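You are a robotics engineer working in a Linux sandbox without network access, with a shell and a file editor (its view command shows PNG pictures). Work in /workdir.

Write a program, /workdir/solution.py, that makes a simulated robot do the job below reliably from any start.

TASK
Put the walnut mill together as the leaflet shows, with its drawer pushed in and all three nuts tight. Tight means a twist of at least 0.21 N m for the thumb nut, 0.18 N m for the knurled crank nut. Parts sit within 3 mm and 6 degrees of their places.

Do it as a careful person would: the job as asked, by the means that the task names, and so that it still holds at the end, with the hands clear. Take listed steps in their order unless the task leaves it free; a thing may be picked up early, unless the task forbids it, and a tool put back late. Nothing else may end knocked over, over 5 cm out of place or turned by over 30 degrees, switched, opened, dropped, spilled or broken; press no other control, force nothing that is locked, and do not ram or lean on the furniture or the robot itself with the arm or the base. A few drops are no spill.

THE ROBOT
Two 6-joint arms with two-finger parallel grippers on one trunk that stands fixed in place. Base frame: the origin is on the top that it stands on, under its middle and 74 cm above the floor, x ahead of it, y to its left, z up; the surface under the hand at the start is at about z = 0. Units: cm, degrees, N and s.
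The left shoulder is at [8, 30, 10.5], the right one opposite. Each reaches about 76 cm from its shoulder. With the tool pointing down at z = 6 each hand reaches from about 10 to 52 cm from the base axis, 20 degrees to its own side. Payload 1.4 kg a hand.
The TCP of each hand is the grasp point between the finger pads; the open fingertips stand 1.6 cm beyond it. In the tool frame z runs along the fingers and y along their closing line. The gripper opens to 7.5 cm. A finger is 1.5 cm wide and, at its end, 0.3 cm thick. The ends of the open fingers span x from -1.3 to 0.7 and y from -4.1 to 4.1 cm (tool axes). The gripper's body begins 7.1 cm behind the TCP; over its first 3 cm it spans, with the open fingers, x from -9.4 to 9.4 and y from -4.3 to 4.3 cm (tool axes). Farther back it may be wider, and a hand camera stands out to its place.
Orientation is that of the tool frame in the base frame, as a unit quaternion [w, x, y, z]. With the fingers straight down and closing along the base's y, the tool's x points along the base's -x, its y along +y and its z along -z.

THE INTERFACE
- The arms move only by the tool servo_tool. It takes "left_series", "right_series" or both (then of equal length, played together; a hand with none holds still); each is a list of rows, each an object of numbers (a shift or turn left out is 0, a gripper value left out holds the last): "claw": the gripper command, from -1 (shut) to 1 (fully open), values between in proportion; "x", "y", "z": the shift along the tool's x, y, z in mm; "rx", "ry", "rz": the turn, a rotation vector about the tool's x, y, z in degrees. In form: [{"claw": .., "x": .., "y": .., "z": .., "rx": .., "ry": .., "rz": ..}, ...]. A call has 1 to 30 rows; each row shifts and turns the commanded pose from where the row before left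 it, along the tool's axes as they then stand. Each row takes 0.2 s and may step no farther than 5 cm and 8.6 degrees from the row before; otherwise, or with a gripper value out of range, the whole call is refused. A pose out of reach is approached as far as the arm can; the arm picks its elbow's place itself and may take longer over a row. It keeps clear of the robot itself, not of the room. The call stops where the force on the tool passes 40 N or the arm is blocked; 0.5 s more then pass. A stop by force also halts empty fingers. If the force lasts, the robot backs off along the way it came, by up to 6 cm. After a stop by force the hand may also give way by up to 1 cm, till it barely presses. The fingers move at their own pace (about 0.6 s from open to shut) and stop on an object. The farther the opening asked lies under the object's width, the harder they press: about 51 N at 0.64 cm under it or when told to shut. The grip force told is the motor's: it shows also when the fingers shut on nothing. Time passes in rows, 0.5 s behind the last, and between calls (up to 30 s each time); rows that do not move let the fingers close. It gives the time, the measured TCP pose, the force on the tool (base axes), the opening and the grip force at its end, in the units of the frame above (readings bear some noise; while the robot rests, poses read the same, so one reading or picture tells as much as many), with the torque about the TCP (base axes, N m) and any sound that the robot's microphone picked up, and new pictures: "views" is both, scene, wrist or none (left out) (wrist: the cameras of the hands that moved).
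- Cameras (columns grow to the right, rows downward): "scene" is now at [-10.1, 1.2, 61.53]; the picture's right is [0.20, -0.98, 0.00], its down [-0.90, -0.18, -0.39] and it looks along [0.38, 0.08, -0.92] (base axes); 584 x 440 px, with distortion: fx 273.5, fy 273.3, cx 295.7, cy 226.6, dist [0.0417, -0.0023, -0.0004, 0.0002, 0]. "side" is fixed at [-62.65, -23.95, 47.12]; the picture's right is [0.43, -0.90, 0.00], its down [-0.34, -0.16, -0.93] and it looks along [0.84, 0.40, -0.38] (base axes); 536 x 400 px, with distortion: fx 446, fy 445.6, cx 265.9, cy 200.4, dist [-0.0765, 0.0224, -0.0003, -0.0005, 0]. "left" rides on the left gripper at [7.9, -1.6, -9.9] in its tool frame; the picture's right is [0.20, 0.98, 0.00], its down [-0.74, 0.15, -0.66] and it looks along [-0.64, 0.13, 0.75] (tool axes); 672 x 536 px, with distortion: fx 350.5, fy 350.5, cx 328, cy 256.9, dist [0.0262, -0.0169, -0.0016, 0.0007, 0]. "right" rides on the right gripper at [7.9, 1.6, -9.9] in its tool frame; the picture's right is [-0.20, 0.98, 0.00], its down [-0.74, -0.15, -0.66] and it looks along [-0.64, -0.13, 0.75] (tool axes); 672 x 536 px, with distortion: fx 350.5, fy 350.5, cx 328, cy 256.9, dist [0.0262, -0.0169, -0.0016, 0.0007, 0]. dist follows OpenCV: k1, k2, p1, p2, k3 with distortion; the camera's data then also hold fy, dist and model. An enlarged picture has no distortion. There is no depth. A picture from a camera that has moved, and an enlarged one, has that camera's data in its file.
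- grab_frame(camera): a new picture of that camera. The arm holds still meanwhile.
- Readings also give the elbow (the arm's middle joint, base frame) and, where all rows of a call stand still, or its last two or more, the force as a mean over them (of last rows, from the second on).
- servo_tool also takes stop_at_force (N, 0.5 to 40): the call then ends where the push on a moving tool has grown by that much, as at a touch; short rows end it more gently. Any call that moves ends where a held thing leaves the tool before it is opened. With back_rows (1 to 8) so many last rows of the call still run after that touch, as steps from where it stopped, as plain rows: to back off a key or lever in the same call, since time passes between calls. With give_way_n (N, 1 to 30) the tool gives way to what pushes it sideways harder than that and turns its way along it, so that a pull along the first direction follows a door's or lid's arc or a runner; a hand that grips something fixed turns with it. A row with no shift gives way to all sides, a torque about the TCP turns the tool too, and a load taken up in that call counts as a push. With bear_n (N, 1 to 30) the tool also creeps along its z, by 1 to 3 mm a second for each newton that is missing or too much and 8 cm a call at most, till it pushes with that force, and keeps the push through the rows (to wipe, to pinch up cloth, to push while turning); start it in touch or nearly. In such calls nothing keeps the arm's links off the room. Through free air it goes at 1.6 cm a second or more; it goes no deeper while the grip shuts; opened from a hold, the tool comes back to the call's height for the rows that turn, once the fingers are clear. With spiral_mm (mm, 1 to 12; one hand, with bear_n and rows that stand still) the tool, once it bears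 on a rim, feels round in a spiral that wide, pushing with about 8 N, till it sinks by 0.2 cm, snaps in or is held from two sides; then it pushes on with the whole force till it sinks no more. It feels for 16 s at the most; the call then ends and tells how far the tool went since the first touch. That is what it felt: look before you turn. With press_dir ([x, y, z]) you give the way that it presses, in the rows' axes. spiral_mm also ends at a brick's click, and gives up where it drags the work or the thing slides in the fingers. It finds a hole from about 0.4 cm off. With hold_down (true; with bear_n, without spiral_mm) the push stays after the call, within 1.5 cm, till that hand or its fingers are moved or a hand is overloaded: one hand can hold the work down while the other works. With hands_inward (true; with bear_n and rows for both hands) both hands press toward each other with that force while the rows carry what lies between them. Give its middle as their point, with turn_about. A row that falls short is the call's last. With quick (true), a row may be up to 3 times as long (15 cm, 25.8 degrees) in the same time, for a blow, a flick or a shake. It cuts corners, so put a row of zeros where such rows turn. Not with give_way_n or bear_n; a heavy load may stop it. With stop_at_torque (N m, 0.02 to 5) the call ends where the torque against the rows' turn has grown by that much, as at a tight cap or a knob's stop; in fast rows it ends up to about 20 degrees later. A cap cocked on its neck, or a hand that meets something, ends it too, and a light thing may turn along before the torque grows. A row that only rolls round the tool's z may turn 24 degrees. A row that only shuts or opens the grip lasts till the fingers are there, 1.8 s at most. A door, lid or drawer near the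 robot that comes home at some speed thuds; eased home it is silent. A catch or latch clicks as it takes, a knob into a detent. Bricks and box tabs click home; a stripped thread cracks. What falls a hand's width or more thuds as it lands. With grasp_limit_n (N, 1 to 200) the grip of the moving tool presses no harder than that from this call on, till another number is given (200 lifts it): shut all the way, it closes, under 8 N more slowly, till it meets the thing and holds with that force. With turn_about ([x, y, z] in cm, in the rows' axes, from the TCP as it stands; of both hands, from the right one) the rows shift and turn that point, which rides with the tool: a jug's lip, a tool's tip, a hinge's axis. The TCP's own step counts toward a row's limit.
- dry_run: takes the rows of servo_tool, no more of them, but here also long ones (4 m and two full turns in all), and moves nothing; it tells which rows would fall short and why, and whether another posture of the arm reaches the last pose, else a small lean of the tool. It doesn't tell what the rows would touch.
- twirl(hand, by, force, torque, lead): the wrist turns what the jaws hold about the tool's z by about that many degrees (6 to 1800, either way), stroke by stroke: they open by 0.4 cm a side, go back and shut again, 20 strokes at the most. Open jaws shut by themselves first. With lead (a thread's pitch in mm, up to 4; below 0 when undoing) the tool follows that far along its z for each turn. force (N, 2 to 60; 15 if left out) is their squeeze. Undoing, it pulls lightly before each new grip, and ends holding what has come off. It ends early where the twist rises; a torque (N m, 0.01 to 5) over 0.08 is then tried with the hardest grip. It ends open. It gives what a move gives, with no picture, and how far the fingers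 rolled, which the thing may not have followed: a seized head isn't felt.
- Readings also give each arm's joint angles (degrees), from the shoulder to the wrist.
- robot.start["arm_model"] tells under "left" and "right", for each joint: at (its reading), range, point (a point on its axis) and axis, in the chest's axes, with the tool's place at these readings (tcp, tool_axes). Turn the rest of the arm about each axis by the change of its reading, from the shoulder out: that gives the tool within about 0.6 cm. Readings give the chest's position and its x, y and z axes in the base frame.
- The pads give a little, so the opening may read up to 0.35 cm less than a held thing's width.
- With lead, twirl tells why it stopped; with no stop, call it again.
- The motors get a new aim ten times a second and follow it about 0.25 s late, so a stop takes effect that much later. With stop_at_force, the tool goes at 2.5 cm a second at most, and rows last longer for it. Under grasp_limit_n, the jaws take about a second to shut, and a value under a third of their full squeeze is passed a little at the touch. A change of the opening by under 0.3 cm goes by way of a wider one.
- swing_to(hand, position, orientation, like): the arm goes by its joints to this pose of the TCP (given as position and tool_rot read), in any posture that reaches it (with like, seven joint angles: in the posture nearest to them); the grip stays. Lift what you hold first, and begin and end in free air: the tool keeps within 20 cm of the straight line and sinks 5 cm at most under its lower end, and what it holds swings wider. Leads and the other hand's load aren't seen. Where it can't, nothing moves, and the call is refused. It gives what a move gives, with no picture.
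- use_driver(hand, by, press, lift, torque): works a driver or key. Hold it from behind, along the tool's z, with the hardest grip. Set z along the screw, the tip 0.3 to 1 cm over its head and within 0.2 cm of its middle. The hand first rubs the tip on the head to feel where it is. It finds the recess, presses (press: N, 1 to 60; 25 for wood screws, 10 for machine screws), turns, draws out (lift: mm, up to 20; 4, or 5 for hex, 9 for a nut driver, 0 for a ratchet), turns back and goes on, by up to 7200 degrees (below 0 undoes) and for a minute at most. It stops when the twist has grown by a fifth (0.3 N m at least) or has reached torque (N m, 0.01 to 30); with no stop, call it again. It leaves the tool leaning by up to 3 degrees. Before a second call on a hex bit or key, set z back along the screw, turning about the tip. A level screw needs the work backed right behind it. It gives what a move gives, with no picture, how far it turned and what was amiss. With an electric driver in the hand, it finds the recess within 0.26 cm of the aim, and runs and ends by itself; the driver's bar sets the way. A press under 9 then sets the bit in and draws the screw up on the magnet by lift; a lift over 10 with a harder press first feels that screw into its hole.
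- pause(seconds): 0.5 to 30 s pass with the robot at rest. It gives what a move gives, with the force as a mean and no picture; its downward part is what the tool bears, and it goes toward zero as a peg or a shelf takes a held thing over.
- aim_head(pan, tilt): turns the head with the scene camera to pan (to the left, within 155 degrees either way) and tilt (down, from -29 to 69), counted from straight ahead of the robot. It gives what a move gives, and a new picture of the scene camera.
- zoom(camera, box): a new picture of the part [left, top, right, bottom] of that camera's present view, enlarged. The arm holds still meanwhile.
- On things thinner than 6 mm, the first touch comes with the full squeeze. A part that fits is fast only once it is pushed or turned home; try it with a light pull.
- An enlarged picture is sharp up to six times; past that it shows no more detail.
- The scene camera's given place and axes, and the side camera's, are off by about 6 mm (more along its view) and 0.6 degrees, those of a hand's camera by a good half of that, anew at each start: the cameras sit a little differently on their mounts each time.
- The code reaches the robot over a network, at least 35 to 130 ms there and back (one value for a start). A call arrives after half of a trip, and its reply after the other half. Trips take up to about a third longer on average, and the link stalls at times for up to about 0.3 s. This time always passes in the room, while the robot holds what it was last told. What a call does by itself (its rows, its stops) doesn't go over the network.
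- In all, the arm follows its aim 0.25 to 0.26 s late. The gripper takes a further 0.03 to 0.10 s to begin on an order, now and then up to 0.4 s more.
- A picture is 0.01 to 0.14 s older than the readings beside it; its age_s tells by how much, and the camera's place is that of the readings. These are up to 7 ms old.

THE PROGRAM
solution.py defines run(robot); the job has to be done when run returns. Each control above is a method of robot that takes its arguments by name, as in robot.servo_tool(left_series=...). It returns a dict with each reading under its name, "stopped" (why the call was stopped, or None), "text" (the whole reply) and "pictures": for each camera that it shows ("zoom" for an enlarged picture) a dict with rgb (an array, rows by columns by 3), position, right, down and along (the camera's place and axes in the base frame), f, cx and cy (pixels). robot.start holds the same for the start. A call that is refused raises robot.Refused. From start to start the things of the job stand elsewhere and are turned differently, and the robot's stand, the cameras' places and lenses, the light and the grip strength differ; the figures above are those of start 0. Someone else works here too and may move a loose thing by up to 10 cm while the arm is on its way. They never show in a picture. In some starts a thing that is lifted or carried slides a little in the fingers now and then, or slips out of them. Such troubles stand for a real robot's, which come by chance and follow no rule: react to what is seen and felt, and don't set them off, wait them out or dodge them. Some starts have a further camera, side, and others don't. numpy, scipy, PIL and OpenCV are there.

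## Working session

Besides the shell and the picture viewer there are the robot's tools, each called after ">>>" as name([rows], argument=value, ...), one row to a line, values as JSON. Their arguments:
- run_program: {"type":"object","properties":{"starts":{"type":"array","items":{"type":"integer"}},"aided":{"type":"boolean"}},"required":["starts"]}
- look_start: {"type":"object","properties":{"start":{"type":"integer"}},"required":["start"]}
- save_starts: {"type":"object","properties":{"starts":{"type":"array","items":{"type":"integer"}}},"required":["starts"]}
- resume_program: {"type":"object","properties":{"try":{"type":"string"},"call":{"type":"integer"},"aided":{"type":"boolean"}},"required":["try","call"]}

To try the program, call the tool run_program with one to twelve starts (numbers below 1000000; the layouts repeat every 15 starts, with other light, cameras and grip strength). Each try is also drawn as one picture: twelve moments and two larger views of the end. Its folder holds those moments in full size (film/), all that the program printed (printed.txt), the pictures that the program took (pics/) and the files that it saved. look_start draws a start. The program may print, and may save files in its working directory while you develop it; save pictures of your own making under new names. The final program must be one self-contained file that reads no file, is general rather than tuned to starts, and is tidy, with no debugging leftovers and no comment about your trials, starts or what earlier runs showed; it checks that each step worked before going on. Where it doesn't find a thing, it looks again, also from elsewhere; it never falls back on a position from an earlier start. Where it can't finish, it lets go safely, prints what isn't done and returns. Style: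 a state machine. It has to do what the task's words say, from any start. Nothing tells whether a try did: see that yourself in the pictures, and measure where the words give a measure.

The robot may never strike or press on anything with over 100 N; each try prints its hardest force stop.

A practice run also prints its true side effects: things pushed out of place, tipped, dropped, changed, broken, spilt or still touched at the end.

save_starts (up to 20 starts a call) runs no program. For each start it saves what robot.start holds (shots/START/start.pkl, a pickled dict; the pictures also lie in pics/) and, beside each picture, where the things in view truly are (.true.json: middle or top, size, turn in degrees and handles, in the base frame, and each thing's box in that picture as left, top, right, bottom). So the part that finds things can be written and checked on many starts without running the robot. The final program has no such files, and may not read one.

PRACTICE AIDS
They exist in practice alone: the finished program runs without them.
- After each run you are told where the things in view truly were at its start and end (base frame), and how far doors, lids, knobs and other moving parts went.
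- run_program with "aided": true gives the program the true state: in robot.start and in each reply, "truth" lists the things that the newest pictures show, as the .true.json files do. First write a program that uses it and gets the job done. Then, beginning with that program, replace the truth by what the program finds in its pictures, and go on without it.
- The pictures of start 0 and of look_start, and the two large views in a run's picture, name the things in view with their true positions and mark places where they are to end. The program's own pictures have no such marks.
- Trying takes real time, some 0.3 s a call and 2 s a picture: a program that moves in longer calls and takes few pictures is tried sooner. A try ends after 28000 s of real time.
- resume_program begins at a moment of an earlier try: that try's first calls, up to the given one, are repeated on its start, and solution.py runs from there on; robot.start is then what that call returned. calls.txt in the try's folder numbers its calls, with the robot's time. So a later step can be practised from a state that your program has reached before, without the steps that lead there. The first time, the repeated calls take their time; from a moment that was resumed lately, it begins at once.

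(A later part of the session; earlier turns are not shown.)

```bash
cd /workdir && cat src/s40_arm.py src/s45_kinds.py src/s47_steps.py
```

```text
# ----------------------------------------------------------------------------
# The robot: its cameras, and its arms with their rough shapes.
# ----------------------------------------------------------------------------

FULL_OPENING = 7.5
PAD = vec(-0.25, 0, 1.05)
# A finger's sections: z, its x at the straight and the sloping edge, its y at the inner and the outer face.
FINGER_SECTIONS = np.array([(-6.3, 0.43, -7.5, 0.43, 2.97), (-0.96, 0.46, -3.09, 0.07, 0.75), (1.6, 0.46, -0.7, 0, 0.28)])


def finger_shape(sign):
    rims = [[(x0, sign * y0, z), (x1, sign * y0, z), (x1, sign * y1, z), (x0, sign * y1, z)]
            for z, x0, x1, y0, y1 in FINGER_SECTIONS]
    return Shape(Prism(*rims[:2]), Prism(*rims[1:]), vague=[box(9, 9, (-9, -4.6)), box((-9, -4.5), 9, 9)])


def finger_balls():
    """Points on both shut fingers, each with the room it should keep: x, y, z, radius, side."""
    out = []
    for z, count in ((1.6, 3), (0.9, 3), (0.1, 4), (-0.96, 4), (-2.1, 5), (-3.4, 5), (-4.8, 5), (-6.3, 5)):
        x0, x1, y0, y1 = (np.interp(z, FINGER_SECTIONS[:, 0], column) for column in FINGER_SECTIONS.T[1:])
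        out += [(x, sign * y, z, 0.09 * (1.6 - z) + 0.09 * max(-1 - z, 0), sign)
                for x in np.linspace(x0, x1, count) for y in (y0, y1) for sign in (1, -1)]
    return np.array(out)


def ball_rows(*rows):
    """Spheres in rows of (link, first centre, last centre, radius, count): x, y, z, radius, link."""
    return np.array([(*centre, radius, link) for link, first, last, radius, count in rows
                     for centre in np.linspace(first, last, count)])


def arm_balls(side):
    lens = vec(8.6, -1.7 if side == "left" else 1.7, -10.8)
    return ball_rows(
        (0, (0, 0, -7.5), (1.5, 0, 0.5), 4.9, 3), (1, (0, 0, 5), (0, 0, 18), 3.9, 5),
        (1, (0, 0, 22), (0, 0, 26.4), 5.2, 2), (2, (0.5, 0, 5), (5, 0, 5.5), 5.4, 2), (2, (10, 0, 6), (19, 0, 6), 3.3, 4),
        (3, (0, 0, 0), (0, 0, 0), 4.6, 1), (3, (3, 0, -3.5), (6.5, 0, -7.4), 3.7, 3), (4, (0, 0, 0), (3, 0, 0), 3.5, 2),
        (5, (0, 0, -2), (0, 0, -6), 3.4, 3),
        *[(6, (x, -4.2, -8.2), (x, 4.2, -8.2), 1.6, 5) for x in (-8.3, -5.6, -2.9, -0.2)],
        (6, (-0.5, 0, -11), lens - (2.5, 0, 0), 1.2, 4), (6, lens, lens, 2.2, 1))


FINGERS = {sign: finger_shape(sign) for sign in (1, -1)}
FINGER_BALLS = finger_balls()
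ARM_BALLS = {side: arm_balls(side) for side in SIDES}
POLE_BALLS = ball_rows((0, (0, 0, 1), (0, 0, 4), 5.6, 2), (0, (0, 0, 8.5), (0, 0, 8.5), 4.2, 1),
                       (0, (0, 0, 11), (-17, 0, 53), 2.3, 17))


def ball_centres(side, q):
    """The arm's spheres in one or many postures."""
    balls = ARM_BALLS[side]
    return np.concatenate([apply(frame, balls[balls[:, 4] == k, :3]) for k, frame in enumerate(links(side, q))], -2)


def camera_pose(shot):
    u, _, v = np.linalg.svd(np.array([shot["right"], shot["down"], shot["along"]], float).T)
    return pose(u @ v, shot["position"])


class Camera(Frame):
    def __init__(self, robot, name, mount, local):
        super().__init__(mount, local)
        self.robot, self.name = robot, name
        self.view = self.develop(robot.start["pictures"][name])

    def develop(self, shot):
        rgb, centre = np.asarray(shot["rgb"]), (shot["cx"], shot["cy"])
        if "dist" not in shot:
            return Picture(rgb, shot["f"], centre, self)
        lens, ideal = (np.array([[shot["f"], 0, centre[0]], [0, f, centre[1]], [0, 0, 1]]) for f in (shot["fy"], shot["f"]))
        rgb, filled = (cv2.undistort(image, lens, np.array(shot["dist"], float), None, ideal)
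                       for image in (rgb, np.full(rgb.shape[:2], 255, np.uint8)))
        picture = Picture(rgb, shot["f"], centre, self)
        picture.masked = cv2.dilate((filled < 255).astype(np.uint8), np.ones((9, 9), np.uint8))
        return picture

    def whole(self):
        return self.develop(self.robot.grab_frame(camera=self.name)["pictures"][self.name])

    def enlarged(self, low, high):
        part = [int(v) for v in (*np.maximum(low, 0), *np.minimum(high, self.view.size))]
        return self.develop(self.robot.zoom(camera=self.name, box=part)["pictures"]["zoom"])

    def close_up(self, point, radius):
        """An enlarged picture of a ball around a point, or the whole view if that is as good."""
        pixel, depth = self.view.project(point)
        size = self.view.size
        half = size * max(radius * self.view.focal / depth / size[1], 1 / 12)
        if half[0] > 0.42 * size[0]:
            return self.whole()
        middle = np.clip(pixel, half, size - half)
        return self.enlarged(middle - half, middle + half)


class Arm:
    """One arm. Its poses are true ones; aim is the pose that the motors were last told."""

    def __init__(self, robot, side, base):
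        self.robot, self.side = robot, side
        self.aim = read_tool(robot.start, side)
        self.hand = Hand(side, base, self.aim)
        self.camera = Camera(robot, side, self.hand, inverse(self.aim) @ camera_pose(robot.start["pictures"][side]))
        self.camera.loosen((0.2, 0.2, 0.4), 0.25)
        self.fingers = {sign: Body(shape, self.hand) for sign, shape in FINGERS.items()}
        self.bulk = Body(None, base)
        self.held = None
        self.note(robot.start)

    def note(self, reply):
        self.reply = reply
        self.hand.read(read_tool(reply, self.side))
        self.width = reply[self.side + "_gripper_width"]
        for sign, finger in self.fingers.items():
            finger.local = shift(y=sign * self.width / 2)
        self.bulk.shape = Balls(ball_centres(self.side, self.posture), ARM_BALLS[self.side][:, 3])

    @property
    def posture(self):
        return solve(self.side, self.hand.world)

    @property
    def pad(self):
        return apply(self.hand.world, PAD)

    @property
    def lag(self):
        """How far the pads stay off their aim; contact shows in it, as the joints are soft."""
        return apply(self.hand.reading, PAD) - apply(self.aim, PAD)

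    @property
    def twist(self):
        """The torque against a clockwise turn about the vertical, with the joints' friction in it."""
        return self.reply[self.side + "_torque"][2]

    def send(self, aims, openings=(), **options):
        return play({self: aims}, openings, **options)

    def aims_along(self, poses, step=4.0):
        aims = [self.aim]
        for goal in map(self.hand.reading_for, poses):
            start = aims[-1]
            distance, angle = gap(start, goal)
            count = max(1, math.ceil(max(distance / step, angle / 8.0)))
            aims += [blend(start, goal, (k + 1) / count) for k in range(count)]
        return aims[1:]

    def press(self, *poses, step=0.25, **options):
        """Moves through poses where the hand or its load may touch something."""
        return self.send(self.aims_along(poses, step), **options)

    def move(self, *poses, step=1.5, **options):
        """Moves through poses in free air and eases out. Tells whether it arrived."""
        aims = self.aims_along(poses, step)
        before = aims[-2] if len(aims) > 1 else self.aim
        if gap(before, aims[-1])[0] > 0.4:
            aims[-1:-1] = [blend(before, aims[-1], share) for share in (0.6, 0.9)]
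        arrived, most = self.send(aims, **options), 1.9 if self.held else 1.0
        if arrived and norm(self.lag) > 0.6 * most:
            self.send([self.aim] * 3)
        if not arrived or norm(self.lag) > most:
            return False
        self.aim = self.hand.reading
        return True

    def relax(self, opening=None):
        """Stops pushing, then sets the fingers."""
        self.send([blend(self.aim, self.hand.reading, share) for share in (1 / 3, 2 / 3, 1, 1)], [None] * 3 + [opening])

    def open(self, opening):
        self.send([self.aim], [opening])

    def shut(self, force=200):
        self.send([self.aim] * 2, [0.0], grasp_limit_n=force)


def play(moves, openings=(), **options):
    """Plays one row for each aim of each arm, with the opening of the same number. Tells whether it went through."""
    for first in range(0, len(next(iter(moves.values()))), 30):
        series = {}
        for arm, aims in moves.items():
            aims = aims[first:first + 30]
            rows = series[arm.side + "_series"] = [row_between(a, b) for a, b in zip([arm.aim, *aims], aims)]
            for row, opening in zip(rows, openings[first:]):
                if opening is not None:
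                    row["claw"] = float(np.clip(2 * opening / FULL_OPENING - 1, -1, 1))
        reply = arm.robot.servo_tool(**series, **options)
        stopped = reply["stopped"] or "short" in reply["text"]
        for arm, aims in moves.items():
            arm.note(reply)
            arm.aim = arm.hand.reading if stopped else aims[first:first + 30][-1]
        if stopped:
            return False
    return True


# ----------------------------------------------------------------------------
# How each part can lie and be held.
# ----------------------------------------------------------------------------

ROUND = np.arange(0, 360, 10)
LEANS = np.arange(-180, 180, 5)


class Kind:
    """A kind of part.

    turns: the turns about its axis that make no difference to a hand.
    pinches: where the pads may hold it: (pose with y along the closing line, width, how poor a hold it is).
    tips: how it can lie on the table, as turns from upright; the usual way comes first.
    marks: the shape by which an almost round part shows its turn, and after how many degrees that repeats.
    """

    def __init__(self, name, shape, turns, pinches, tips, marks=None):
        self.name, self.shape, self.pinches, self.marks = name, shape, pinches, marks
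        self.round = turns is ROUND
        self.turns = rot_z(np.array(turns, float))
        self.rests = [moved(tip, -UP * apply(tip, shape.corners)[:, 2].min()) for tip in tips]

    @cached_property
    def grasps(self):
        """The tool's poses on the part, with their widths and costs."""
        found = []
        for pinch, width, cost in self.pinches:
            tools = pinch @ rot_y(-LEANS) @ DOWN @ shift(*-PAD)
            fingers = FINGER_BALLS[:, :3] + np.outer(FINGER_BALLS[:, 4], (0, width / 2 + 0.3, 0))
            palm = ARM_BALLS["left"][ARM_BALLS["left"][:, 4] == 6]
            room = self.shape.distance(apply(tools, palm[:, :3]).reshape(-1, 3)).reshape(len(tools), -1) - palm[:, 3]
            clear = ~self.shape.contains(apply(tools, fingers)).any(1) & (room.min(1) > 0.8)
            found += [(tool, width, cost) for tool in tools[clear]]
        return [np.array(column) for column in zip(*found)]


def both_ways(*pinches):
    return [(at @ rot_z(angle), width, cost) for at, width, cost in pinches for angle in (0, 180)]


def across(width, *heights):
    """Pinches across a round part; the first height is the best."""
    return [(shift(z=z), width, 0.3 * k) for k, z in enumerate(heights)]


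UPRIGHT, UPSIDE_DOWN, ON_EDGE = np.eye(4), rot_y(180), rot_y(90)
DRAWER_KNOB, CRANK_KNOB = vec(0, -6.65, 2.4), vec(8.25, 0, 3.0)
KINDS = {kind.name: kind for kind in (
    Kind("base", BASE, [0], [], [UPRIGHT]),
    Kind("block", BLOCK, [0, 90, 180, 270], [], [UPRIGHT]),
    Kind("drawer", DRAWER, [0],
         both_ways(*[(shift(x, -4.03, 3.3), 1.15, 0.1 * abs(x)) for x in (-1.5, 0, 1.5)],
                   *[(flat_pose(x, -0.8, 90, 2.8), 0.35, 0.4) for x in (-4.22, 4.22)], (flat_pose(0, -6.2, 90, 2.4), 1.8, 4.0)),
         [UPRIGHT, UPSIDE_DOWN @ rot_x(3), ON_EDGE @ rot_z(-4.4), rot_y(-90) @ rot_z(4.4), rot_x(-90)]),
    Kind("burr ring", RING, [0, 180],
         [(flat_pose(0, 0, angle, 1.8), 5.2, 0.0) for angle in range(0, 180, 15)]
         + [(rot_z(angle) @ shift(0, y, 1.8), 0.75, 0.7) for angle in range(0, 180, 15) for y in (-2.22, 2.22)]
         + [(shift(z=0.6) @ rot_z(90), 5.2, 1.0)],
         [UPRIGHT, UPSIDE_DOWN, ON_EDGE], (Shape(*RING.solids[1:], vague=[rod(2.65, -1, 3)]), 180)),
    Kind("spindle", SPINDLE, ROUND, across(1.2, 9.0, 10.2, 11.4, 7.8), [rot_y(96.5)], (Shape(SPINDLE.solids[1]), 90)),
    Kind("hopper", HOPPER, ROUND, [(shift(0, y, 4.95), 0.3, 0.0) for y in (-4.15, 4.15)] + [(shift(z=0.5), 6.6, 2.0)],
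         [UPRIGHT, UPSIDE_DOWN, rot_y(76.6)]),
    Kind("bridge", BRIDGE, [0, 180], [(shift(x, 0, 0.95), 3.0, 0.15 * abs(x)) for x in (-2.5, 0, 2.5)],
         [UPRIGHT, rot_x(90)]),
    Kind("bushing", BUSHING, ROUND, across(2.6, 1.98, 1.2), [UPRIGHT, UPSIDE_DOWN, ON_EDGE]),
    Kind("thumb nut", THUMB_NUT, ROUND, across(2.96, 1.1, 0.4), [UPRIGHT, UPSIDE_DOWN, ON_EDGE]),
    Kind("crank", CRANK, [0],
         both_ways((shift(0, 0, 0.92), 2.6, 0.0), (shift(2.8, 0, 0.9), 1.64, 0.2),
                   *[(shift(*CRANK_KNOB) @ rot_z(angle), 2.52, 1.5) for angle in range(0, 180, 20)]),
         [UPRIGHT, rot_y(158.5), rot_x(90), rot_x(-90)]),
    Kind("crank nut", CRANK_NUT, ROUND, across(2.54, 1.1, 0.4), [UPRIGHT, UPSIDE_DOWN, ON_EDGE]))}


class Part(Body):
    def __init__(self, kind, base):
        super().__init__(kind.shape, base)
        self.kind = kind
        self.found = False


# ----------------------------------------------------------------------------
# The leaflet's steps.
# ----------------------------------------------------------------------------


def swings(place, mill, count):
    """Moves that turn a place about its upright axis, bit by bit, until it points as the mill does."""
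    angles = np.linspace(0, wrap(yaw_of(mill) - yaw_of(place)), count + 1)[1:]
    return [turned_about(rot_z(angle), place[:3, 3]) for angle in angles]


class Step:
    """A part goes to a seat on a holder.

    mouth: how much of the fit a picture should show.
    gates: where close fits begin: (distance from the seat, play, the part that guides it).
    way: from where it comes, in the mill's axes.
    short: how far from the seat the hand lets go; it is pushed or screwed from there.
    twist: what makes a nut tight.
    """

    def __init__(self, name, holder, seat, mouth, *gates, way=UP, short=0.0, twist=0.0):
        self.name, self.holder, self.seat, self.mouth, self.gates = name, holder, seat, mouth, gates
        self.way, self.short, self.twist = way, short, twist
        self.hover = gates[0][0] + 1.3

    def offset(self, mill, distance):
        """The move from the seat to a point of the way; a level way runs just above its floor."""
        return shift(*mill[:3, :3] @ self.way * distance + UP * 0.27 * (1 - self.way[2]))

    def approach(self, mill):
        return moved(self.offset(mill, self.hover + 1.2), UP * 2.5 * (1 - self.way[2]))

    def ways_in(self, mill, holder):
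        """The seats to choose from, each with the moves that the part must be free to make from it."""
        distances = np.linspace(self.short, self.hover, 2 + int((self.hover - self.short) / 4))
        moves = [self.offset(mill, distance) for distance in distances] + [self.approach(mill)]
        seat = holder @ self.seat
        if self.name != "crank":
            return [(seat, moves)]
        turned = sorted(seat @ rot_z(vec(0, 90, 180, 270)), key=lambda place: gap(place, mill)[1])
        return [(place, swings(place, mill, 3)[::-1] + moves) for place in turned[:2]]

    def holds(self, off, most):
        """Whether a pose, seen from the seat, is straight and on the way no farther out than so much."""
        out = off[:3, 3] @ self.way
        return -0.3 < out < most and norm(off[:3, 3] - out * self.way) < 0.35 + 0.08 * self.short and tilt_of(off) < 6 + 20 * self.twist


STEPS = (
    Step("drawer", "base", shift(0, -2.23, 1.52), 9.0, (10.45, 0.2, "base"), way=vec(0, -1, 0), short=6.5),
    Step("burr ring", "base", shift(z=9.8), 4.5, (0.8, 0.08, "base")),
    Step("spindle", "base", shift(z=6.6), 8.0, (5.2, 1.0, "base"), (2.0, 0.15, "burr ring"), (1.2, 0.08, "base")),
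    Step("hopper", "base", shift(z=10.6), 6.0, (10.9, 0.6, "base"), (1.2, 0.08, "burr ring")),
    Step("bridge", "base", shift(z=16.0), 7.0, (5.5, 0.5, "spindle"), (3.9, 0.3, "spindle"), (2.8, 0.08, "base")),
    Step("bushing", "base", shift(z=16.0), 3.0,
         (5.5, 0.3, "spindle"), (3.9, 0.1, "spindle"), (3.2, 0.08, "spindle"), (1.0, 0.08, "bridge")),
    *[Step("thumb nut", "base", shift(x, 0, 17.0), 2.8, (1.8, 0.08, "base"), short=0.75, twist=0.21) for x in POSTS],
    Step("crank", "spindle", shift(z=12.6), 6.0, (2.3, 0.13, "spindle"), (0.7, 0.05, "spindle")),
    Step("crank nut", "spindle", shift(z=13.4), 2.8, (1.5, 0.08, "spindle"), short=0.6, twist=0.18))
```

```bash
cd /workdir && cat src/s50_plan.py
```

```text
# ----------------------------------------------------------------------------
# Planning: clearances, ways through the air, and which hand holds a part how.
# ----------------------------------------------------------------------------

GRID_LOW, GRID_CELLS = vec(-30, -85, 0), (131, 171, 50)
STAND_OFF = 6.0
SPARE_OPENINGS = (2.6, 1.4)
RELAY_COST = 5.0


def strain(side, q):
    """How poor postures are; infinite where the arm folds onto itself."""
    cost = 2 * np.maximum(1 - joint_room(side, q) / 20, 0) ** 2 + (q[..., 4] / 70) ** 4 + 0.3 * (q[..., 5] / 100) ** 2
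    folded = np.linalg.norm(links(side, q)[4][..., :2, 3] - ROOT[side][:2], axis=-1) < 7
    return np.where(folded, np.inf, cost + np.maximum(-q[..., 1] / 25 - 1, 0) ** 2)


def way_out(tools):
    """The direction in which open fingers leave what they held: between backward and upward."""
    y, z = tools[..., :3, 1], tools[..., :3, 2]
    way = 0.9 * (UP - y * y[..., 2:]) - z
    return way / np.linalg.norm(way, axis=-1, keepdims=True)


def coming_and_going(tools, opening):
    return [(moved(tools, back * way_out(tools)), opening, 0.2 * back) for back in (0, 1.5, 3.5, STAND_OFF)]


def off_segment(points, a, b):
    a, ray = a[..., None, :], (b - a)[..., None, :]
    share = np.clip(((points - a) * ray).sum(-1, keepdims=True) / (ray ** 2).sum(-1, keepdims=True), 0, 1)
    return np.linalg.norm(points - a - share * ray, axis=-1)


def arm_bulk(side, q, width):
    """Spheres around a whole arm, with a margin."""
    fingers = apply(forward(side, q), [(-2.5, 0, -4.5), (-0.7, 0, -0.3)])
    return Balls(np.vstack([ball_centres(side, q), fingers]),
                 np.r_[ARM_BALLS[side][:, 3] + 1.5, 3.8 + width / 2, 1.6 + width / 2])


class Room:
    """All that an arm must keep clear of."""

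    def __init__(self, arms, parts):
        self.arms, self.parts = arms, parts
        self.rest = {side: vec(0, -35, 100, 55, 0, 0) for side in SIDES}
        self.set_clutter(np.zeros(GRID_CELLS[:2]))

    def set_clutter(self, heights):
        grid = np.moveaxis(np.indices(GRID_CELLS, np.float32), 0, -1) + GRID_LOW.astype(np.float32)
        solid = grid[..., 2] < heights[..., None]
        for ball in POLE_BALLS:
            near = tuple(slice(max(int(c) - 7, 0), int(c) + 8) for c in ball[:3] - GRID_LOW)
            solid[near] |= np.linalg.norm(grid[near] - ball[:3], axis=-1) < ball[3]
        self.heights, self.clutter = heights, ndimage.distance_transform_edt(~solid).astype(np.float32) - 0.3

    def distance(self, points, ignore=()):
        """From the clutter and the parts that no hand holds."""
        near = ndimage.map_coordinates(self.clutter, (points - GRID_LOW).T, order=1, mode="nearest")
        for part in self.parts:
            if part.found and part not in ignore and not isinstance(part.parent, Hand):
                close = np.flatnonzero(cdist(points, [part.middle])[:, 0] < part.shape.radius + 7)
                near[close] = np.minimum(near[close], part.distance(points[close]))
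        return near

    def other_arm(self, arm, resting):
        other = self.arms[SIDES[1 - SIDES.index(arm.side)]]
        return arm_bulk(other.side, self.rest[other.side] if resting else other.posture, other.width)

    def clearance(self, arm, q, opening, ignore=(), load=None, other=None):
        """For many postures, the room left to the fingertips, the rest of the fingers, the arm, and the load."""
        frames = links(arm.side, q)
        tools = frames[-1]
        spread = np.multiply.outer(np.broadcast_to(opening, len(q)) / 2, FINGER_BALLS[:, 4])
        fingers = apply(tools, FINGER_BALLS[:, :3]) + spread[..., None] * tools[:, None, :3, 1]
        balls = ARM_BALLS[arm.side][5:]
        load = np.zeros((0, 3)) if load is None else load
        points = np.concatenate([fingers, ball_centres(arm.side, q)[:, 5:], apply(tools, load)], 1)
        radii = np.r_[FINGER_BALLS[:, 3], balls[:, 3] + 0.5, np.zeros(len(load))]
        group = np.r_[FINGER_BALLS[:, 2] < 0, np.full(len(balls), 2), np.full(len(load), 3)]
        flat = points.reshape(-1, 3)
        other = other or self.other_arm(arm, resting=True)
        near = np.minimum(self.distance(flat, ignore), other.distance(flat)).reshape(len(q), -1)
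        shoulder, elbow = frames[1][:, :3, 3], frames[2][:, :3, 3]
        own = np.minimum(off_segment(points, shoulder * (1, 1, 0), shoulder) - 6.5, off_segment(points, shoulder, elbow) - 4.5)
        own[:, len(FINGER_BALLS) + np.flatnonzero(balls[:, 4] < 4)] = np.inf
        near = np.minimum(np.minimum(near, own), points[..., 2]) - radii
        return np.stack([near[:, group == k].min(1, initial=9.0) for k in range(4)], 1)

    def cost(self, arm, stages, cost=0.0, ignore=(), other=None, slack=0.0):
        """How poor each of many sequences is; a stage is (tool poses, openings, room wanted). Slack narrows the margins."""
        count = len(stages[0][0])
        cost = cost + np.zeros(count)
        postures, worst = np.zeros((len(stages), count, 6)), np.zeros((2, count))
        alive = np.flatnonzero(np.isfinite(cost))
        for q, (tools, _, _) in zip(postures, stages):
            q[alive] = solve(arm.side, tools[alive])
            alive = alive[joint_room(arm.side, q[alive]) > 5 - 10 * slack]
        for q in postures:
            worst[0, alive] = np.maximum(worst[0, alive], strain(arm.side, q[alive]))
        for q, (_, opening, wanted) in zip(postures, stages):
            alive = alive[np.isfinite(worst[:, alive]).all(0)]
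            for some in np.array_split(alive, 1 + len(alive) // 200) if len(alive) else ():
                room = self.clearance(arm, q[some], np.broadcast_to(opening, count)[some], ignore, other=other) - wanted
                crowding = np.exp(-np.maximum(room[:, :3], 0) / (0.3, 0.5, 1.2)) @ (1.0, 2.0, 2.5)
                worst[1, some] = np.maximum(worst[1, some], np.where(room.min(1) > -slack, crowding, np.inf))
        total = np.full(count, np.inf)
        total[alive] = (cost + worst.sum(0))[alive]
        return total

    def viewpoint(self, arm, point, radius, rise=(10, 35), unlike=None, screens=()):
        """A pose from which the hand's camera sees a ball around a point, at an angle to another line of sight."""
        count = 2500
        azimuth, distance = RANDOM.uniform(0, 360, count), RANDOM.uniform(22, 60, count)
        sight = shift(*point) @ rot_z(azimuth) @ rot_x(90 + RANDOM.uniform(*rise, count))
        sight = moved(sight, -distance[:, None] * sight[:, :3, 2])
        aside = rot_z(RANDOM.uniform(-100, 100, count)) @ rot_y(RANDOM.uniform(-22, 22, count)) @ rot_x(-20)
        tools = sight @ aside @ inverse(arm.camera.local)
        cost = 0.03 * distance + 0.01 * np.linalg.norm(solve(arm.side, tools) - arm.posture, axis=1)
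        if unlike is not None:
            cost += 6 * (sight[:, :2, 2] @ unit(unlike[:2])) ** 4
        other = self.other_arm(arm, resting=False)
        cost = self.cost(arm, [(tools, FULL_OPENING, 5.0)], cost, other=other)
        best = [k for k in np.argsort(cost)[:80] if np.isfinite(cost[k])]
        targets = point + RANDOM.normal(size=(40, 3)) * radius / 2.5
        for k in best:
            hidden = other.blocks(targets, sight[k, :3, 3])
            for body in screens:
                back = inverse(body.world)
                hidden |= body.shape.blocks(apply(back, targets), apply(back, sight[k, :3, 3]))
            cost[k] += 10 * hidden.mean()
        return tools[min(best, key=cost.__getitem__)] if best else None

    def route(self, arm, goal):
        """Postures from where the arm is to a goal posture, as clear as can be had; None if there are none."""
        load = apply(arm.held.local, arm.held.shape.skin) if arm.held else None
        other, start = self.other_arm(arm, resting=False), arm.posture
        weights = vec(0.6, 0.6, 0.5, 0.3, 0.25, 0.12)

        def room_at(q):
            return self.clearance(arm, q, arm.width, load=load, other=other).min(1)

        def leg_cost(a, b):
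            length = norm((b - a) * weights)
            room = room_at(np.linspace(a, b, 3 + int(length / 1.2)))
            return length * (1 + 25 * np.mean(np.maximum(1 - room / 3.5, 0) ** 2)) + 1e-6 if room.min() > least else np.inf

        least = min(0.8, room_at(np.array([start, goal])).min() - 0.15)
        for count in (40, 120, 300):
            via = start + (goal - start) * np.clip(RANDOM.uniform(-0.3, 1.3, (count, 1)), 0, 1)
            via[:, 1:4] += (vec(-15, 85, 60) - via[:, 1:4]) * RANDOM.uniform(0, 1, (count, 1))
            via += RANDOM.normal(size=via.shape) * math.sqrt(count)
            via = np.clip(via, JOINT_LOW[arm.side] + 7, JOINT_HIGH[arm.side] - 7)
            via = via[(room_at(via) > 1.5) & (strain(arm.side, via) < 3)]
            nodes = np.vstack([start, goal, via])
            costs = cdist(nodes * weights, nodes * weights) + 1e-6
            known = np.zeros(costs.shape, bool)
            for _ in range(4 * count):
                lengths, next_node = dijkstra(np.where(known, costs, 2.0 * costs) + 2, indices=1, return_predecessors=True)
                if not np.isfinite(lengths[0]):
                    break
                path = [0]
                while path[-1] != 1:
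                    path.append(next_node[path[-1]])
                new = [(a, b) for a, b in zip(path, path[1:]) if not known[a, b]]
                if not new:
                    return nodes[path]
                for a, b in new:
                    costs[a, b] = costs[b, a] = leg_cost(nodes[a], nodes[b])
                    known[a, b] = known[b, a] = True
        return None


class Holds:
    """For each grasp, the best way for one arm to have it on a part that is at one of some places.

    The part must be free to make the given moves from there, and the open hand to come and go at the first of them.
    """

    def __init__(self, room, arm, grasps, places, moves, ignore, wanted=True, slack=0.0):
        tools, widths = grasps[:2]
        at = (places[:, None] @ tools).reshape(-1, 4, 4)
        width = np.tile(widths, len(places))
        allowed = np.where(np.tile(np.broadcast_to(wanted, len(tools)), len(places)), 0.0, np.inf)
        carried = room.cost(arm, [(move @ at, width, 0.0) for move in moves[1:]], allowed, ignore, slack=slack)
        costs = []
        for k, spare in enumerate(SPARE_OPENINGS):
            opening = np.minimum(width + spare, FULL_OPENING)
            costs.append(room.cost(arm, coming_and_going(moves[0] @ at, opening), 0.5 * carried + 0.5 * k, ignore, slack=slack))
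        costs = np.reshape(costs, (-1, len(tools)))
        best = costs.argmin(0)
        self.cost, self.place = costs.min(0), places[best % len(places)]
        self.tool = self.place @ tools
        self.width = widths
        self.opening = np.minimum(widths + np.take(SPARE_OPENINGS, best // len(places)), FULL_OPENING)


class Carry:
    """One arm takes a part and brings it to its seat, or to a spot on the table where it can be taken better."""

    def __init__(self, arm, part, pick, drop, grasp, cost, moves, final):
        self.arm, self.part, self.cost, self.moves, self.final = arm, part, cost, moves, final
        self.grip = inverse(part.world) @ pick.tool[grasp]
        self.width, self.opening = pick.width[grasp], pick.opening[grasp]
        self.goal, self.release = drop.tool[grasp] @ inverse(self.grip), drop.opening[grasp]
        self.planned = True

    def renew(self, room, goals):
        """Chooses among goals for the part as it now sits in the hand. Tells whether one can be reached."""
        self.grip = inverse(self.part.local)
        places = (np.array(goals)[:, None] @ self.part.kind.turns).reshape(-1, 4, 4)
        for slack in (0.0, 0.4):
            drop = Holds(room, self.arm, (self.grip[None], vec(self.width)), places, self.moves, (), slack=slack)
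            if np.isfinite(drop.cost[0]):
                self.goal, self.release = drop.place[0], drop.opening[0]
                return True
        return False

    def tool_for(self, place):
        """Where the tool must be for the held part to be at a place; a round part's turn is left as planned."""
        spin = yaw_of(self.grip @ self.part.local) if self.part.kind.round else 0.0
        return place @ rot_z(spin) @ inverse(self.part.local)


LIFT = [shift(z=z) for z in (0.0, 2.0, 5.0)]


def free_spots(room, part, keep_clear=()):
    """Poses of a part on the open table between the arms, the roomiest first."""
    xy = np.array([(x, y, 0.5) for x in range(14, 50, 2) for y in range(-30, 31, 2)], float)
    space = room.distance(xy, [part])
    for other in room.parts:
        if other.found and other is not part:
            space = np.minimum(space, cdist(xy[:, :2], apply(other.world, other.shape.skin)[:, :2]).min(1))
    if len(keep_clear):
        space = np.minimum(space, cdist(xy[:, :2], keep_clear[:, :2]).min(1) - 3)
    reach = np.max([np.linalg.norm(xy[:, :2] - ROOT[side][:2], axis=1) for side in SIDES], 0)
    merit = np.minimum(space - part.shape.radius, 6) - 0.2 * np.maximum(reach - 42, 0) - 0.02 * abs(xy[:, 0] - 26)
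    merit[space < 0.6 * part.shape.radius + 1.5] = -np.inf
    spots = []
    while len(spots) < 6 and np.isfinite(merit.max()):
        spots.append(xy[merit.argmax()])
        merit[np.linalg.norm(xy - spots[-1], axis=1) < 9] = -np.inf
    return spots


def lying_poses(room, part, spot, rests):
    """The ways in which a part fits on a spot."""
    poses = []
    for rest in rests:
        period = 360 // len(part.kind.turns) if abs(rest[2, 2]) > 0.99 else 360
        for yaw in range(0, period, 30):
            place = rot_z(yaw) @ rest
            place = moved(place, (spot - apply(place, part.shape.middle)) * (1, 1, 0))
            if room.distance(apply(place, part.shape.skin), [part]).min() > 1.5:
                poses.append(place)
    return poses


def plan_carry(room, part, seat, moves, lift=LIFT, keep_clear=()):
    """The first carry of the best plan that brings a part to a seat, or just away if there is none."""
    kind, arms = part.kind, list(room.arms.values())
    poorness = kind.grasps[2]

    def holds_at(place, free_to, wanted=(True, True)):
        return [Holds(room, arm, kind.grasps, place @ kind.turns, free_to, [part], some) for arm, some in zip(arms, wanted)]

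    def consider(drops, onward, final):
        total = to_take + [holds.cost for holds in drops] + onward
        k, grasp = np.unravel_index(total.argmin(), total.shape)
        if np.isfinite(total[k, grasp]):
            plans.append(Carry(arms[k], part, picks[k], drops[k], grasp, total[k, grasp], moves if final else LIFT, final))

    picks, plans = holds_at(part.world, lift), []
    to_take = np.array([holds.cost for holds in picks]) + poorness
    if not np.isfinite(to_take.min()):
        return None
    to_seat, floor = np.full(to_take.shape, np.inf), to_take.min()
    if seat is not None:
        drops = holds_at(seat, moves)
        to_seat = np.array([holds.cost for holds in drops])
        consider(drops, to_seat + poorness, True)
        to_seat = 2 * to_seat + poorness
        floor += RELAY_COST + (to_seat + poorness).min()
        if not np.isfinite(floor):
            return None
    usual = angle_between(part.world[2, :3], kind.rests[0][2, :3]) < 30 or len(kind.rests) == 1
    wanted = (to_take < to_take.min() + 2) | (to_seat < to_seat.min() + 3) | (not usual)
    stops = []
    for spot in free_spots(room, part, keep_clear):
        if plans and min(plan.cost for plan in plans) < floor + 3:
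            break
        stops += [holds_at(place, LIFT[::2], wanted)
                  for place in lying_poses(room, part, spot, kind.rests[:1] if usual else kind.rests)]
        ease = np.array([[holds.cost for holds in stop] for stop in stops]).reshape(-1, *to_take.shape)
        in_hand, onward = to_seat, np.zeros(len(stops))
        for _ in range(0 if seat is None else 3):
            onward = RELAY_COST + (ease + poorness + in_hand).min((1, 2))
            in_hand = np.minimum(to_seat, (ease + onward[:, None, None]).min(0, initial=np.inf))
        for stop, rest_cost in zip(stops, onward):
            consider(stop, rest_cost, False)
    return min(plans, key=lambda plan: plan.cost, default=None)


ATTITUDES = np.array([tool_pose((0, 0, 0), azimuth, lean) @ rot_z(roll)
                      for azimuth in range(0, 360, 15) for lean in range(10, 91, 10) for roll in range(-90, 91, 30)])
LEVEL_ATTITUDES = ATTITUDES[3::7]


def plan_push(room, part, point, way, length):
    """How shut fingertips best push a part's face at a point along a way: cost, arm and the pose at the touch."""
    tools = ATTITUDES[ATTITUDES[:, :3, 2] @ way > 0.25] @ shift(0.12, 0, -1.4)
    ahead = (apply(tools, FINGER_BALLS[FINGER_BALLS[:, 2] > 0.5, :3]) @ way).max(1)
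    tools = moved(tools, point - np.outer(ahead, way))
    stages = coming_and_going(moved(tools, -0.6 * way), 0.0) + coming_and_going(moved(tools, (length + 1) * way), 0.0)
    costs = {arm: room.cost(arm, stages, ahead, [part]) for arm in room.arms.values()}
    arm = min(costs, key=lambda arm: costs[arm].min())
    return costs[arm].min(), arm, tools[costs[arm].argmin()]


class Strokes:
    """The widest sweep in which one arm can turn a nut on an upright thread: from the first azimuth down to the last."""

    PAD_HEIGHT, STEP = 1.2, 7.5

    def __init__(self, room, arm, nut, seat, other=None):
        self.arm, self.cost, self.opening = arm, np.inf, nut.kind.pinches[0][1] + 1.6
        azimuths = bearing(seat - ROOT[arm.side]) + self.STEP * np.arange(-13, 14)
        leans = np.arange(18, 61, 6)
        tools = np.array([self.tool(seat, azimuth, lean) for lean in leans for azimuth in azimuths])
        stages = [(moved(tools, UP * rise), self.opening, (-0.15, 0, 0, 0)) for rise in (0, 0.8)]
        costs = room.cost(arm, stages, ignore=[nut], other=other).reshape(len(leans), -1)
        entries = room.cost(arm, coming_and_going(tools, self.opening)[1:], ignore=[nut], other=other).reshape(costs.shape)
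        for lean, cost, entry in zip(leans, costs, entries):
            for low, high in zip(*np.triu_indices(len(azimuths), 4)):
                some = slice(low, high + 1)
                total = cost[some].max() + 0.3 * entry[some].min() + 60 / min(high - low, 17) + (lean / 45) ** 4
                if total < self.cost:
                    self.cost, self.lean, self.first, self.last = total, lean, azimuths[high], azimuths[low]
                    self.entry = azimuths[some][entry[some].argmin()]

    def tool(self, nut_place, azimuth, lean=None):
        return tool_pose(nut_place + UP * self.PAD_HEIGHT, azimuth, lean or self.lean) @ shift(*-PAD)

    def arc(self, nut_place, start, end):
        return [self.tool(nut_place, a) for a in np.linspace(start, end, 2 + int(abs(end - start) / 7.8))[1:]]

    @property
    def azimuth(self):
        middle = (self.first + self.last) / 2
        return middle + wrap(bearing(self.arm.hand.world[:3, 1]) - 90 - middle)


def plan_counterhold(room, crank, nut, seat):
    """How one hand best holds the crank's knob while the other turns the nut: cost, the holding pose and the strokes."""
    tools = moved(LEVEL_ATTITUDES @ shift(*-PAD), apply(crank.world, CRANK_KNOB))
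    best = (np.inf, None, None)
    for holder, turner in (room.arms.values(), reversed(room.arms.values())):
        costs = room.cost(holder, coming_and_going(tools, 4.6), 0.5 * abs(tools[:, :3, 1] @ crank.world[:3, 0]))
        away = tools[:, :3, 2] @ (unit(seat - ROOT[turner.side]) + crank.world[:3, 0] - 2 * UP)
        for k in {(costs + weight * away).argmin() for weight in (0.5, 1.5, 4.0)}:
            if costs[k] < best[0]:
                bulk = arm_bulk(holder.side, solve(holder.side, tools[k]), 2.5)
                strokes = Strokes(room, turner, nut, seat, bulk)
                best = min(best, (costs[k] + strokes.cost, tools[k], strokes), key=lambda plan: plan[0])
    return best
```

```bash
cd /workdir && cat src/s70_skills.py
```

```text
# ----------------------------------------------------------------------------
# Skills: looking, travelling, taking, lowering and letting go.
# ----------------------------------------------------------------------------

SEEN, CLEARLY_SEEN = 0.42, 0.7
SLIPS = ((0.02, 0.2), (0.25, 3.0), (0.6, 9.0))
PITCH = 0.12


class Setback(Exception):
    """A step did not go as it should."""


def demand(condition, complaint):
    if not condition:
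        raise Setback(complaint)


class Worker:
    def __init__(self, robot):
        self.robot = robot
        self.table = Frame()
        self.arms = {side: Arm(robot, side, self.table) for side in SIDES}
        self.head = Frame(self.table, camera_pose(robot.start["pictures"]["scene"]))
        self.scene = Camera(robot, "scene", self.head, np.eye(4)).loosen((0.4, 0.4, 0.7), 0.45)
        self.parts = [Part(KINDS[name], self.table) for name in (*KINDS, "thumb nut")]
        self.mill = self.part("base")
        self.room = Room(self.arms, self.parts)
        self.watcher = None

    def part(self, name):
        return next(part for part in self.parts if part.kind.name == name)

    def partner(self, arm):
        return next(other for other in self.arms.values() if other is not arm)

    @property
    def occluders(self):
        own = [body for arm in self.arms.values() for body in (*arm.fingers.values(), arm.bulk)]
        pole = Body(Balls(POLE_BALLS[:, :3], POLE_BALLS[:, 3] - 0.4), self.table)
        return [part for part in self.parts if part.found] + own + [pole]

    def turn_head(self, pan, tilt):
        shot = self.robot.aim_head(pan=pan, tilt=tilt)["pictures"]["scene"]
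        self.head.local = camera_pose(shot)
        self.scene.loosen(0.03, 0.1)

    def calibrate(self, arm):
        """Finds the hand camera's true place from how it sees the fingers."""
        for opening in (FULL_OPENING, 4.0):
            arm.open(opening)
            picture = arm.camera.close_up(apply(arm.hand.world, (0, 0, -1)), 5.0)
            fit = Fit([(picture, finger) for finger in arm.fingers.values()]).search()
            fit.accept() if fit.support() > SEEN else fit.undo()

    def doubt(self, part, along, about):
        """Allows for a part having moved, in the ways that it can."""
        if isinstance(part.parent, Hand):
            part.loosen(along, about, part.parent.world @ shift(*PAD))
        elif part.parent is self.table and part.corners[:, 2].min() < 0.1 and tilt_of(part.world) < 3:
            part.loosen_flat(along, about)
        else:
            part.loosen(along, about, shift(*part.middle))

    def pin(self, pictures, part):
        """Fits one part and what hangs on it, allowing for ever wider slips. Tells whether it is there."""
        pairs = [(picture, body) for picture in pictures for body in self.parts if body.hangs_on(part)]
        fits = []
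        for slip in SLIPS:
            self.doubt(part, *slip)
            fits.append(Fit(pairs, self.occluders).search().undo())
        best = max(fits, key=lambda fit: agreement(fit.sights) - 0.025 * fits.index(fit))
        if best.support() < SEEN:
            part.belief.covariance = fits[0].prior
            return False
        best.accept()
        return True

    def match(self, pictures, needed, also=()):
        """Fits all that shows to pictures. Tells whether the needed parts are there; they and some others may have moved."""
        movable = list(dict.fromkeys([*needed, *also]))
        for part in dict.fromkeys([self.mill, *movable]):
            self.doubt(part, *SLIPS[0])
        fingers = [finger for arm in self.arms.values() if arm.camera is pictures[-1].camera for finger in arm.fingers.values()]
        bodies = [part for part in self.parts if part.found and norm(part.middle - needed[-1].middle) < 35] + fingers
        fit = Fit([(picture, body) for picture in pictures for body in bodies], self.occluders).search()
        unsure = [part for part in movable if fit.support(part) < CLEARLY_SEEN - 0.1 * (part is self.mill)]
        fit.sights = [s for s in fit.sights if s.matched.mean() > SEEN and not any(map(s.body.hangs_on, unsure))]
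        fit.refine((1.5,)).accept()
        if not all(self.pin(pictures, part) or part not in needed for part in unsure):
            return False
        for part in needed:
            if part.kind.marks and find_turn(pictures, part, self.occluders):
                self.pin(pictures, part)
        return True

    def see(self, arm, *needed, also=(), point=None, radius=None, wide=True):
        """Looks at the last of some parts from the head and the hands. Tells whether all are about where they should be."""
        point = needed[-1].middle if point is None else point
        radius = radius or needed[-1].shape.radius + 1.5
        pictures = [self.scene.close_up(point, radius + 2), arm.camera.close_up(point, radius)]
        if wide and pictures[-1].focal > 1.5 * arm.camera.view.focal:
            pictures.append(arm.camera.whole())
        if self.watcher not in (None, arm):
            pictures.insert(1, self.watcher.camera.close_up(point, max(radius + 1, 7.0)))
        return self.match(pictures, needed, also)

    def watch(self, helper, point, radius, unlike=None):
        """Brings a hand's camera to bear on a point of the mill, at an angle to another line of sight."""
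        goal = self.room.viewpoint(helper, point, radius, unlike=unlike)
        if goal is not None and self.room.route(helper, solve(helper.side, goal)) is not None:
            self.travel(helper, goal, FULL_OPENING)
            if self.match([helper.camera.close_up(self.mill.middle, 16)], [self.mill]):
                self.watcher = helper

    def travel(self, arm, goal, opening=None):
        """Goes through the air to a pose."""
        if arm is self.watcher:
            self.watcher = None
        route = self.room.route(arm, solve(arm.side, goal))
        demand(route is not None, f"the {arm.side} arm finds no clear way")
        poses = []
        for a, b in zip(route, route[1:]):
            count = math.ceil(max(abs(b - a).max() / 5, gap(forward(arm.side, a), forward(arm.side, b))[0] / 2.6)) + 1
            share = np.arange(1, count + 1) / count
            poses += list(forward(arm.side, a + np.outer(share - 0.08 * np.sin(2 * math.pi * share), b - a)))
        demand(arm.move(*poses, step=4.5, openings=[None] * (len(poses) // 2) + [opening]),
               f"the {arm.side} arm was stopped on its way")

    def park(self, arm):
        if abs(arm.posture - self.room.rest[arm.side]).max() > 8:
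            self.travel(arm, forward(arm.side, self.room.rest[arm.side]))

    def settle(self, arm, goal, point=PAD, within=0.04):
        """Corrects the small errors that the joints' friction leaves at a point of the tool."""
        for _ in range(5):
            if norm((apply(goal, point) - apply(arm.hand.world, point)) * (1, 1, 0.5)) < within:
                return
            arm.move(blend(arm.hand.world, goal, 0.8))

    def reach(self, arm, part, grip, opening):
        """Brings the fingers to a pose on a part."""

        def before(back):
            return moved(part.world @ grip, back * way_out(part.world @ grip))

        self.travel(arm, before(STAND_OFF), opening)
        for back, radius in ((1.8, 6.0), (0.0, 4.0)):
            first = part.world
            demand(self.see(arm, part, radius=max(radius, part.shape.radius + 1), wide=back > 0),
                   f"the {part.kind.name} is not where it was")
            if part.kind.round:
                grip = rot_z(yaw_of(inverse(part.world) @ first)) @ grip
            demand(gap(before(0), arm.hand.world)[1] < 15, f"the {part.kind.name} has been turned")
            demand(arm.move(before(back + 0.4 * STAND_OFF * (back > 0)), before(back)),
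                   f"the fingers met something beside the {part.kind.name}")
        self.settle(arm, before(0), within=0.08)

    def grasp(self, arm, part, width):
        arm.shut()
        demand(-0.45 < arm.width - width < 0.35, f"the fingers missed the {part.kind.name}")
        arm.held = part.put(arm.hand)
        self.doubt(part, 0.12, 1.5)

    def let_go(self, arm, opening, parent=None):
        """Opens the fingers and draws them away."""
        if arm.held:
            arm.held.put(parent or self.table)
            arm.held = None
        arm.relax(opening)
        tool = arm.hand.world
        arm.move(moved(tool, way_out(tool)), moved(tool, STAND_OFF * way_out(tool)))

    def pass_gate(self, carry, target, way, play, look):
        """Gets the held part into a close fit that begins at the pose target(), by light taps around it."""
        arm, part, axes = carry.arm, carry.part, aligning(UP, way)

        def tool_at(offset, spin=0.0):
            return carry.tool_for(moved(target() @ rot_z(spin), axes @ offset))

        def offset():
            return (part.place - target()[:3, 3]) @ axes

        def line_up():
            for _ in range(4):
                far = offset()[2] > 1.4
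                arm.move(tool_at(UP * (0.9 if far else 0.35)), step=0.8)
                look(far)
                if not far and norm(offset()[:2]) < 0.25 and angle_between(part.world[:3, 2], target()[:3, 2]) < 2:
                    return

        misses = []
        for attempt in range(20):
            if attempt % 5 == 0:
                line_up()
            aside, spin = next_guess(misses, play), (0, 0, 1, -1, 0, 2, -2)[attempt % 7] * (4.0 if play < 0.06 else 0.5)
            self.settle(arm, tool_at(aside + 0.25 * UP, spin), part.local[:3, 3], within=max(0.6 * play, 0.05))
            arm.press(tool_at(aside - 0.55 * UP, spin), step=0.15)
            if -0.35 < offset()[2] < -0.1:
                arm.press(tool_at(aside - 1.2 * UP, spin), step=0.15)
            if offset()[2] < -0.3:
                return
            misses.append(offset() * (1, 1, 0))
            arm.press(tool_at(aside + 0.3 * UP, spin))
        raise Setback(f"the {part.kind.name} does not go on")

    def turn_nut(self, strokes, nut, seat, twist):
        """Runs a nut down its thread stroke by stroke, and tightens it. Tells whether the twist was reached."""
        arm, snug, idle = strokes.arm, False, [0.08]
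        height = float(np.clip(nut.place[2] - seat[2], 0, 1))
        while height > -2.5 * PITCH:
            place = seat + UP * max(height, 0)
            demand(arm.move(*strokes.arc(place, strokes.azimuth, strokes.first)), "the fingers met something at a nut")
            arm.shut(200 if snug else 30)
            demand(abs(arm.width - nut.kind.pinches[0][1]) < 0.5, f"the fingers missed the {nut.kind.name}")
            if snug and self.tighten(strokes, place, np.median(idle), twist):
                return True
            if not snug and arm.press(*strokes.arc(place - 0.2 * UP, strokes.first, strokes.last), step=4, stop_at_torque=0.2):
                idle.append(arm.twist)
            else:
                snug = not snug
            height -= PITCH * max(strokes.first - strokes.azimuth, 30) / 360
            arm.relax(strokes.opening)
        return False

    def tighten(self, strokes, place, idle, twist):
        """Turns on in small steps for as long as the nut resists. Tells whether the twist was reached."""
        felt = []
        for azimuth in np.arange(strokes.first - 4, strokes.last, -4):
            strokes.arm.press(strokes.tool(place, azimuth + 2), strokes.tool(place, azimuth))
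            felt.append(strokes.arm.twist - idle)
            if len(felt) > 1 and np.mean(felt[-2:]) > twist:
                return True
            if len(felt) > 6 and np.mean(felt[-3:]) < 0.08:
                break
        return False


def next_guess(misses, play):
    """Where a hole most likely is, around its expected place, after taps that missed it."""
    steps = np.arange(-0.4, 0.41, 0.025)
    places = np.array([(x, y, 0) for x in steps for y in steps])
    chance = (1 + (places ** 2).sum(1) / 0.1 ** 2) ** -2
    for miss in misses:
        chance *= 1 - 0.9 * np.exp(-(np.linalg.norm(places - miss, axis=1) / play) ** 4)
    return places[(np.exp(-0.5 * (cdist(places, places) / 0.05) ** 2) @ chance).argmax()]
```

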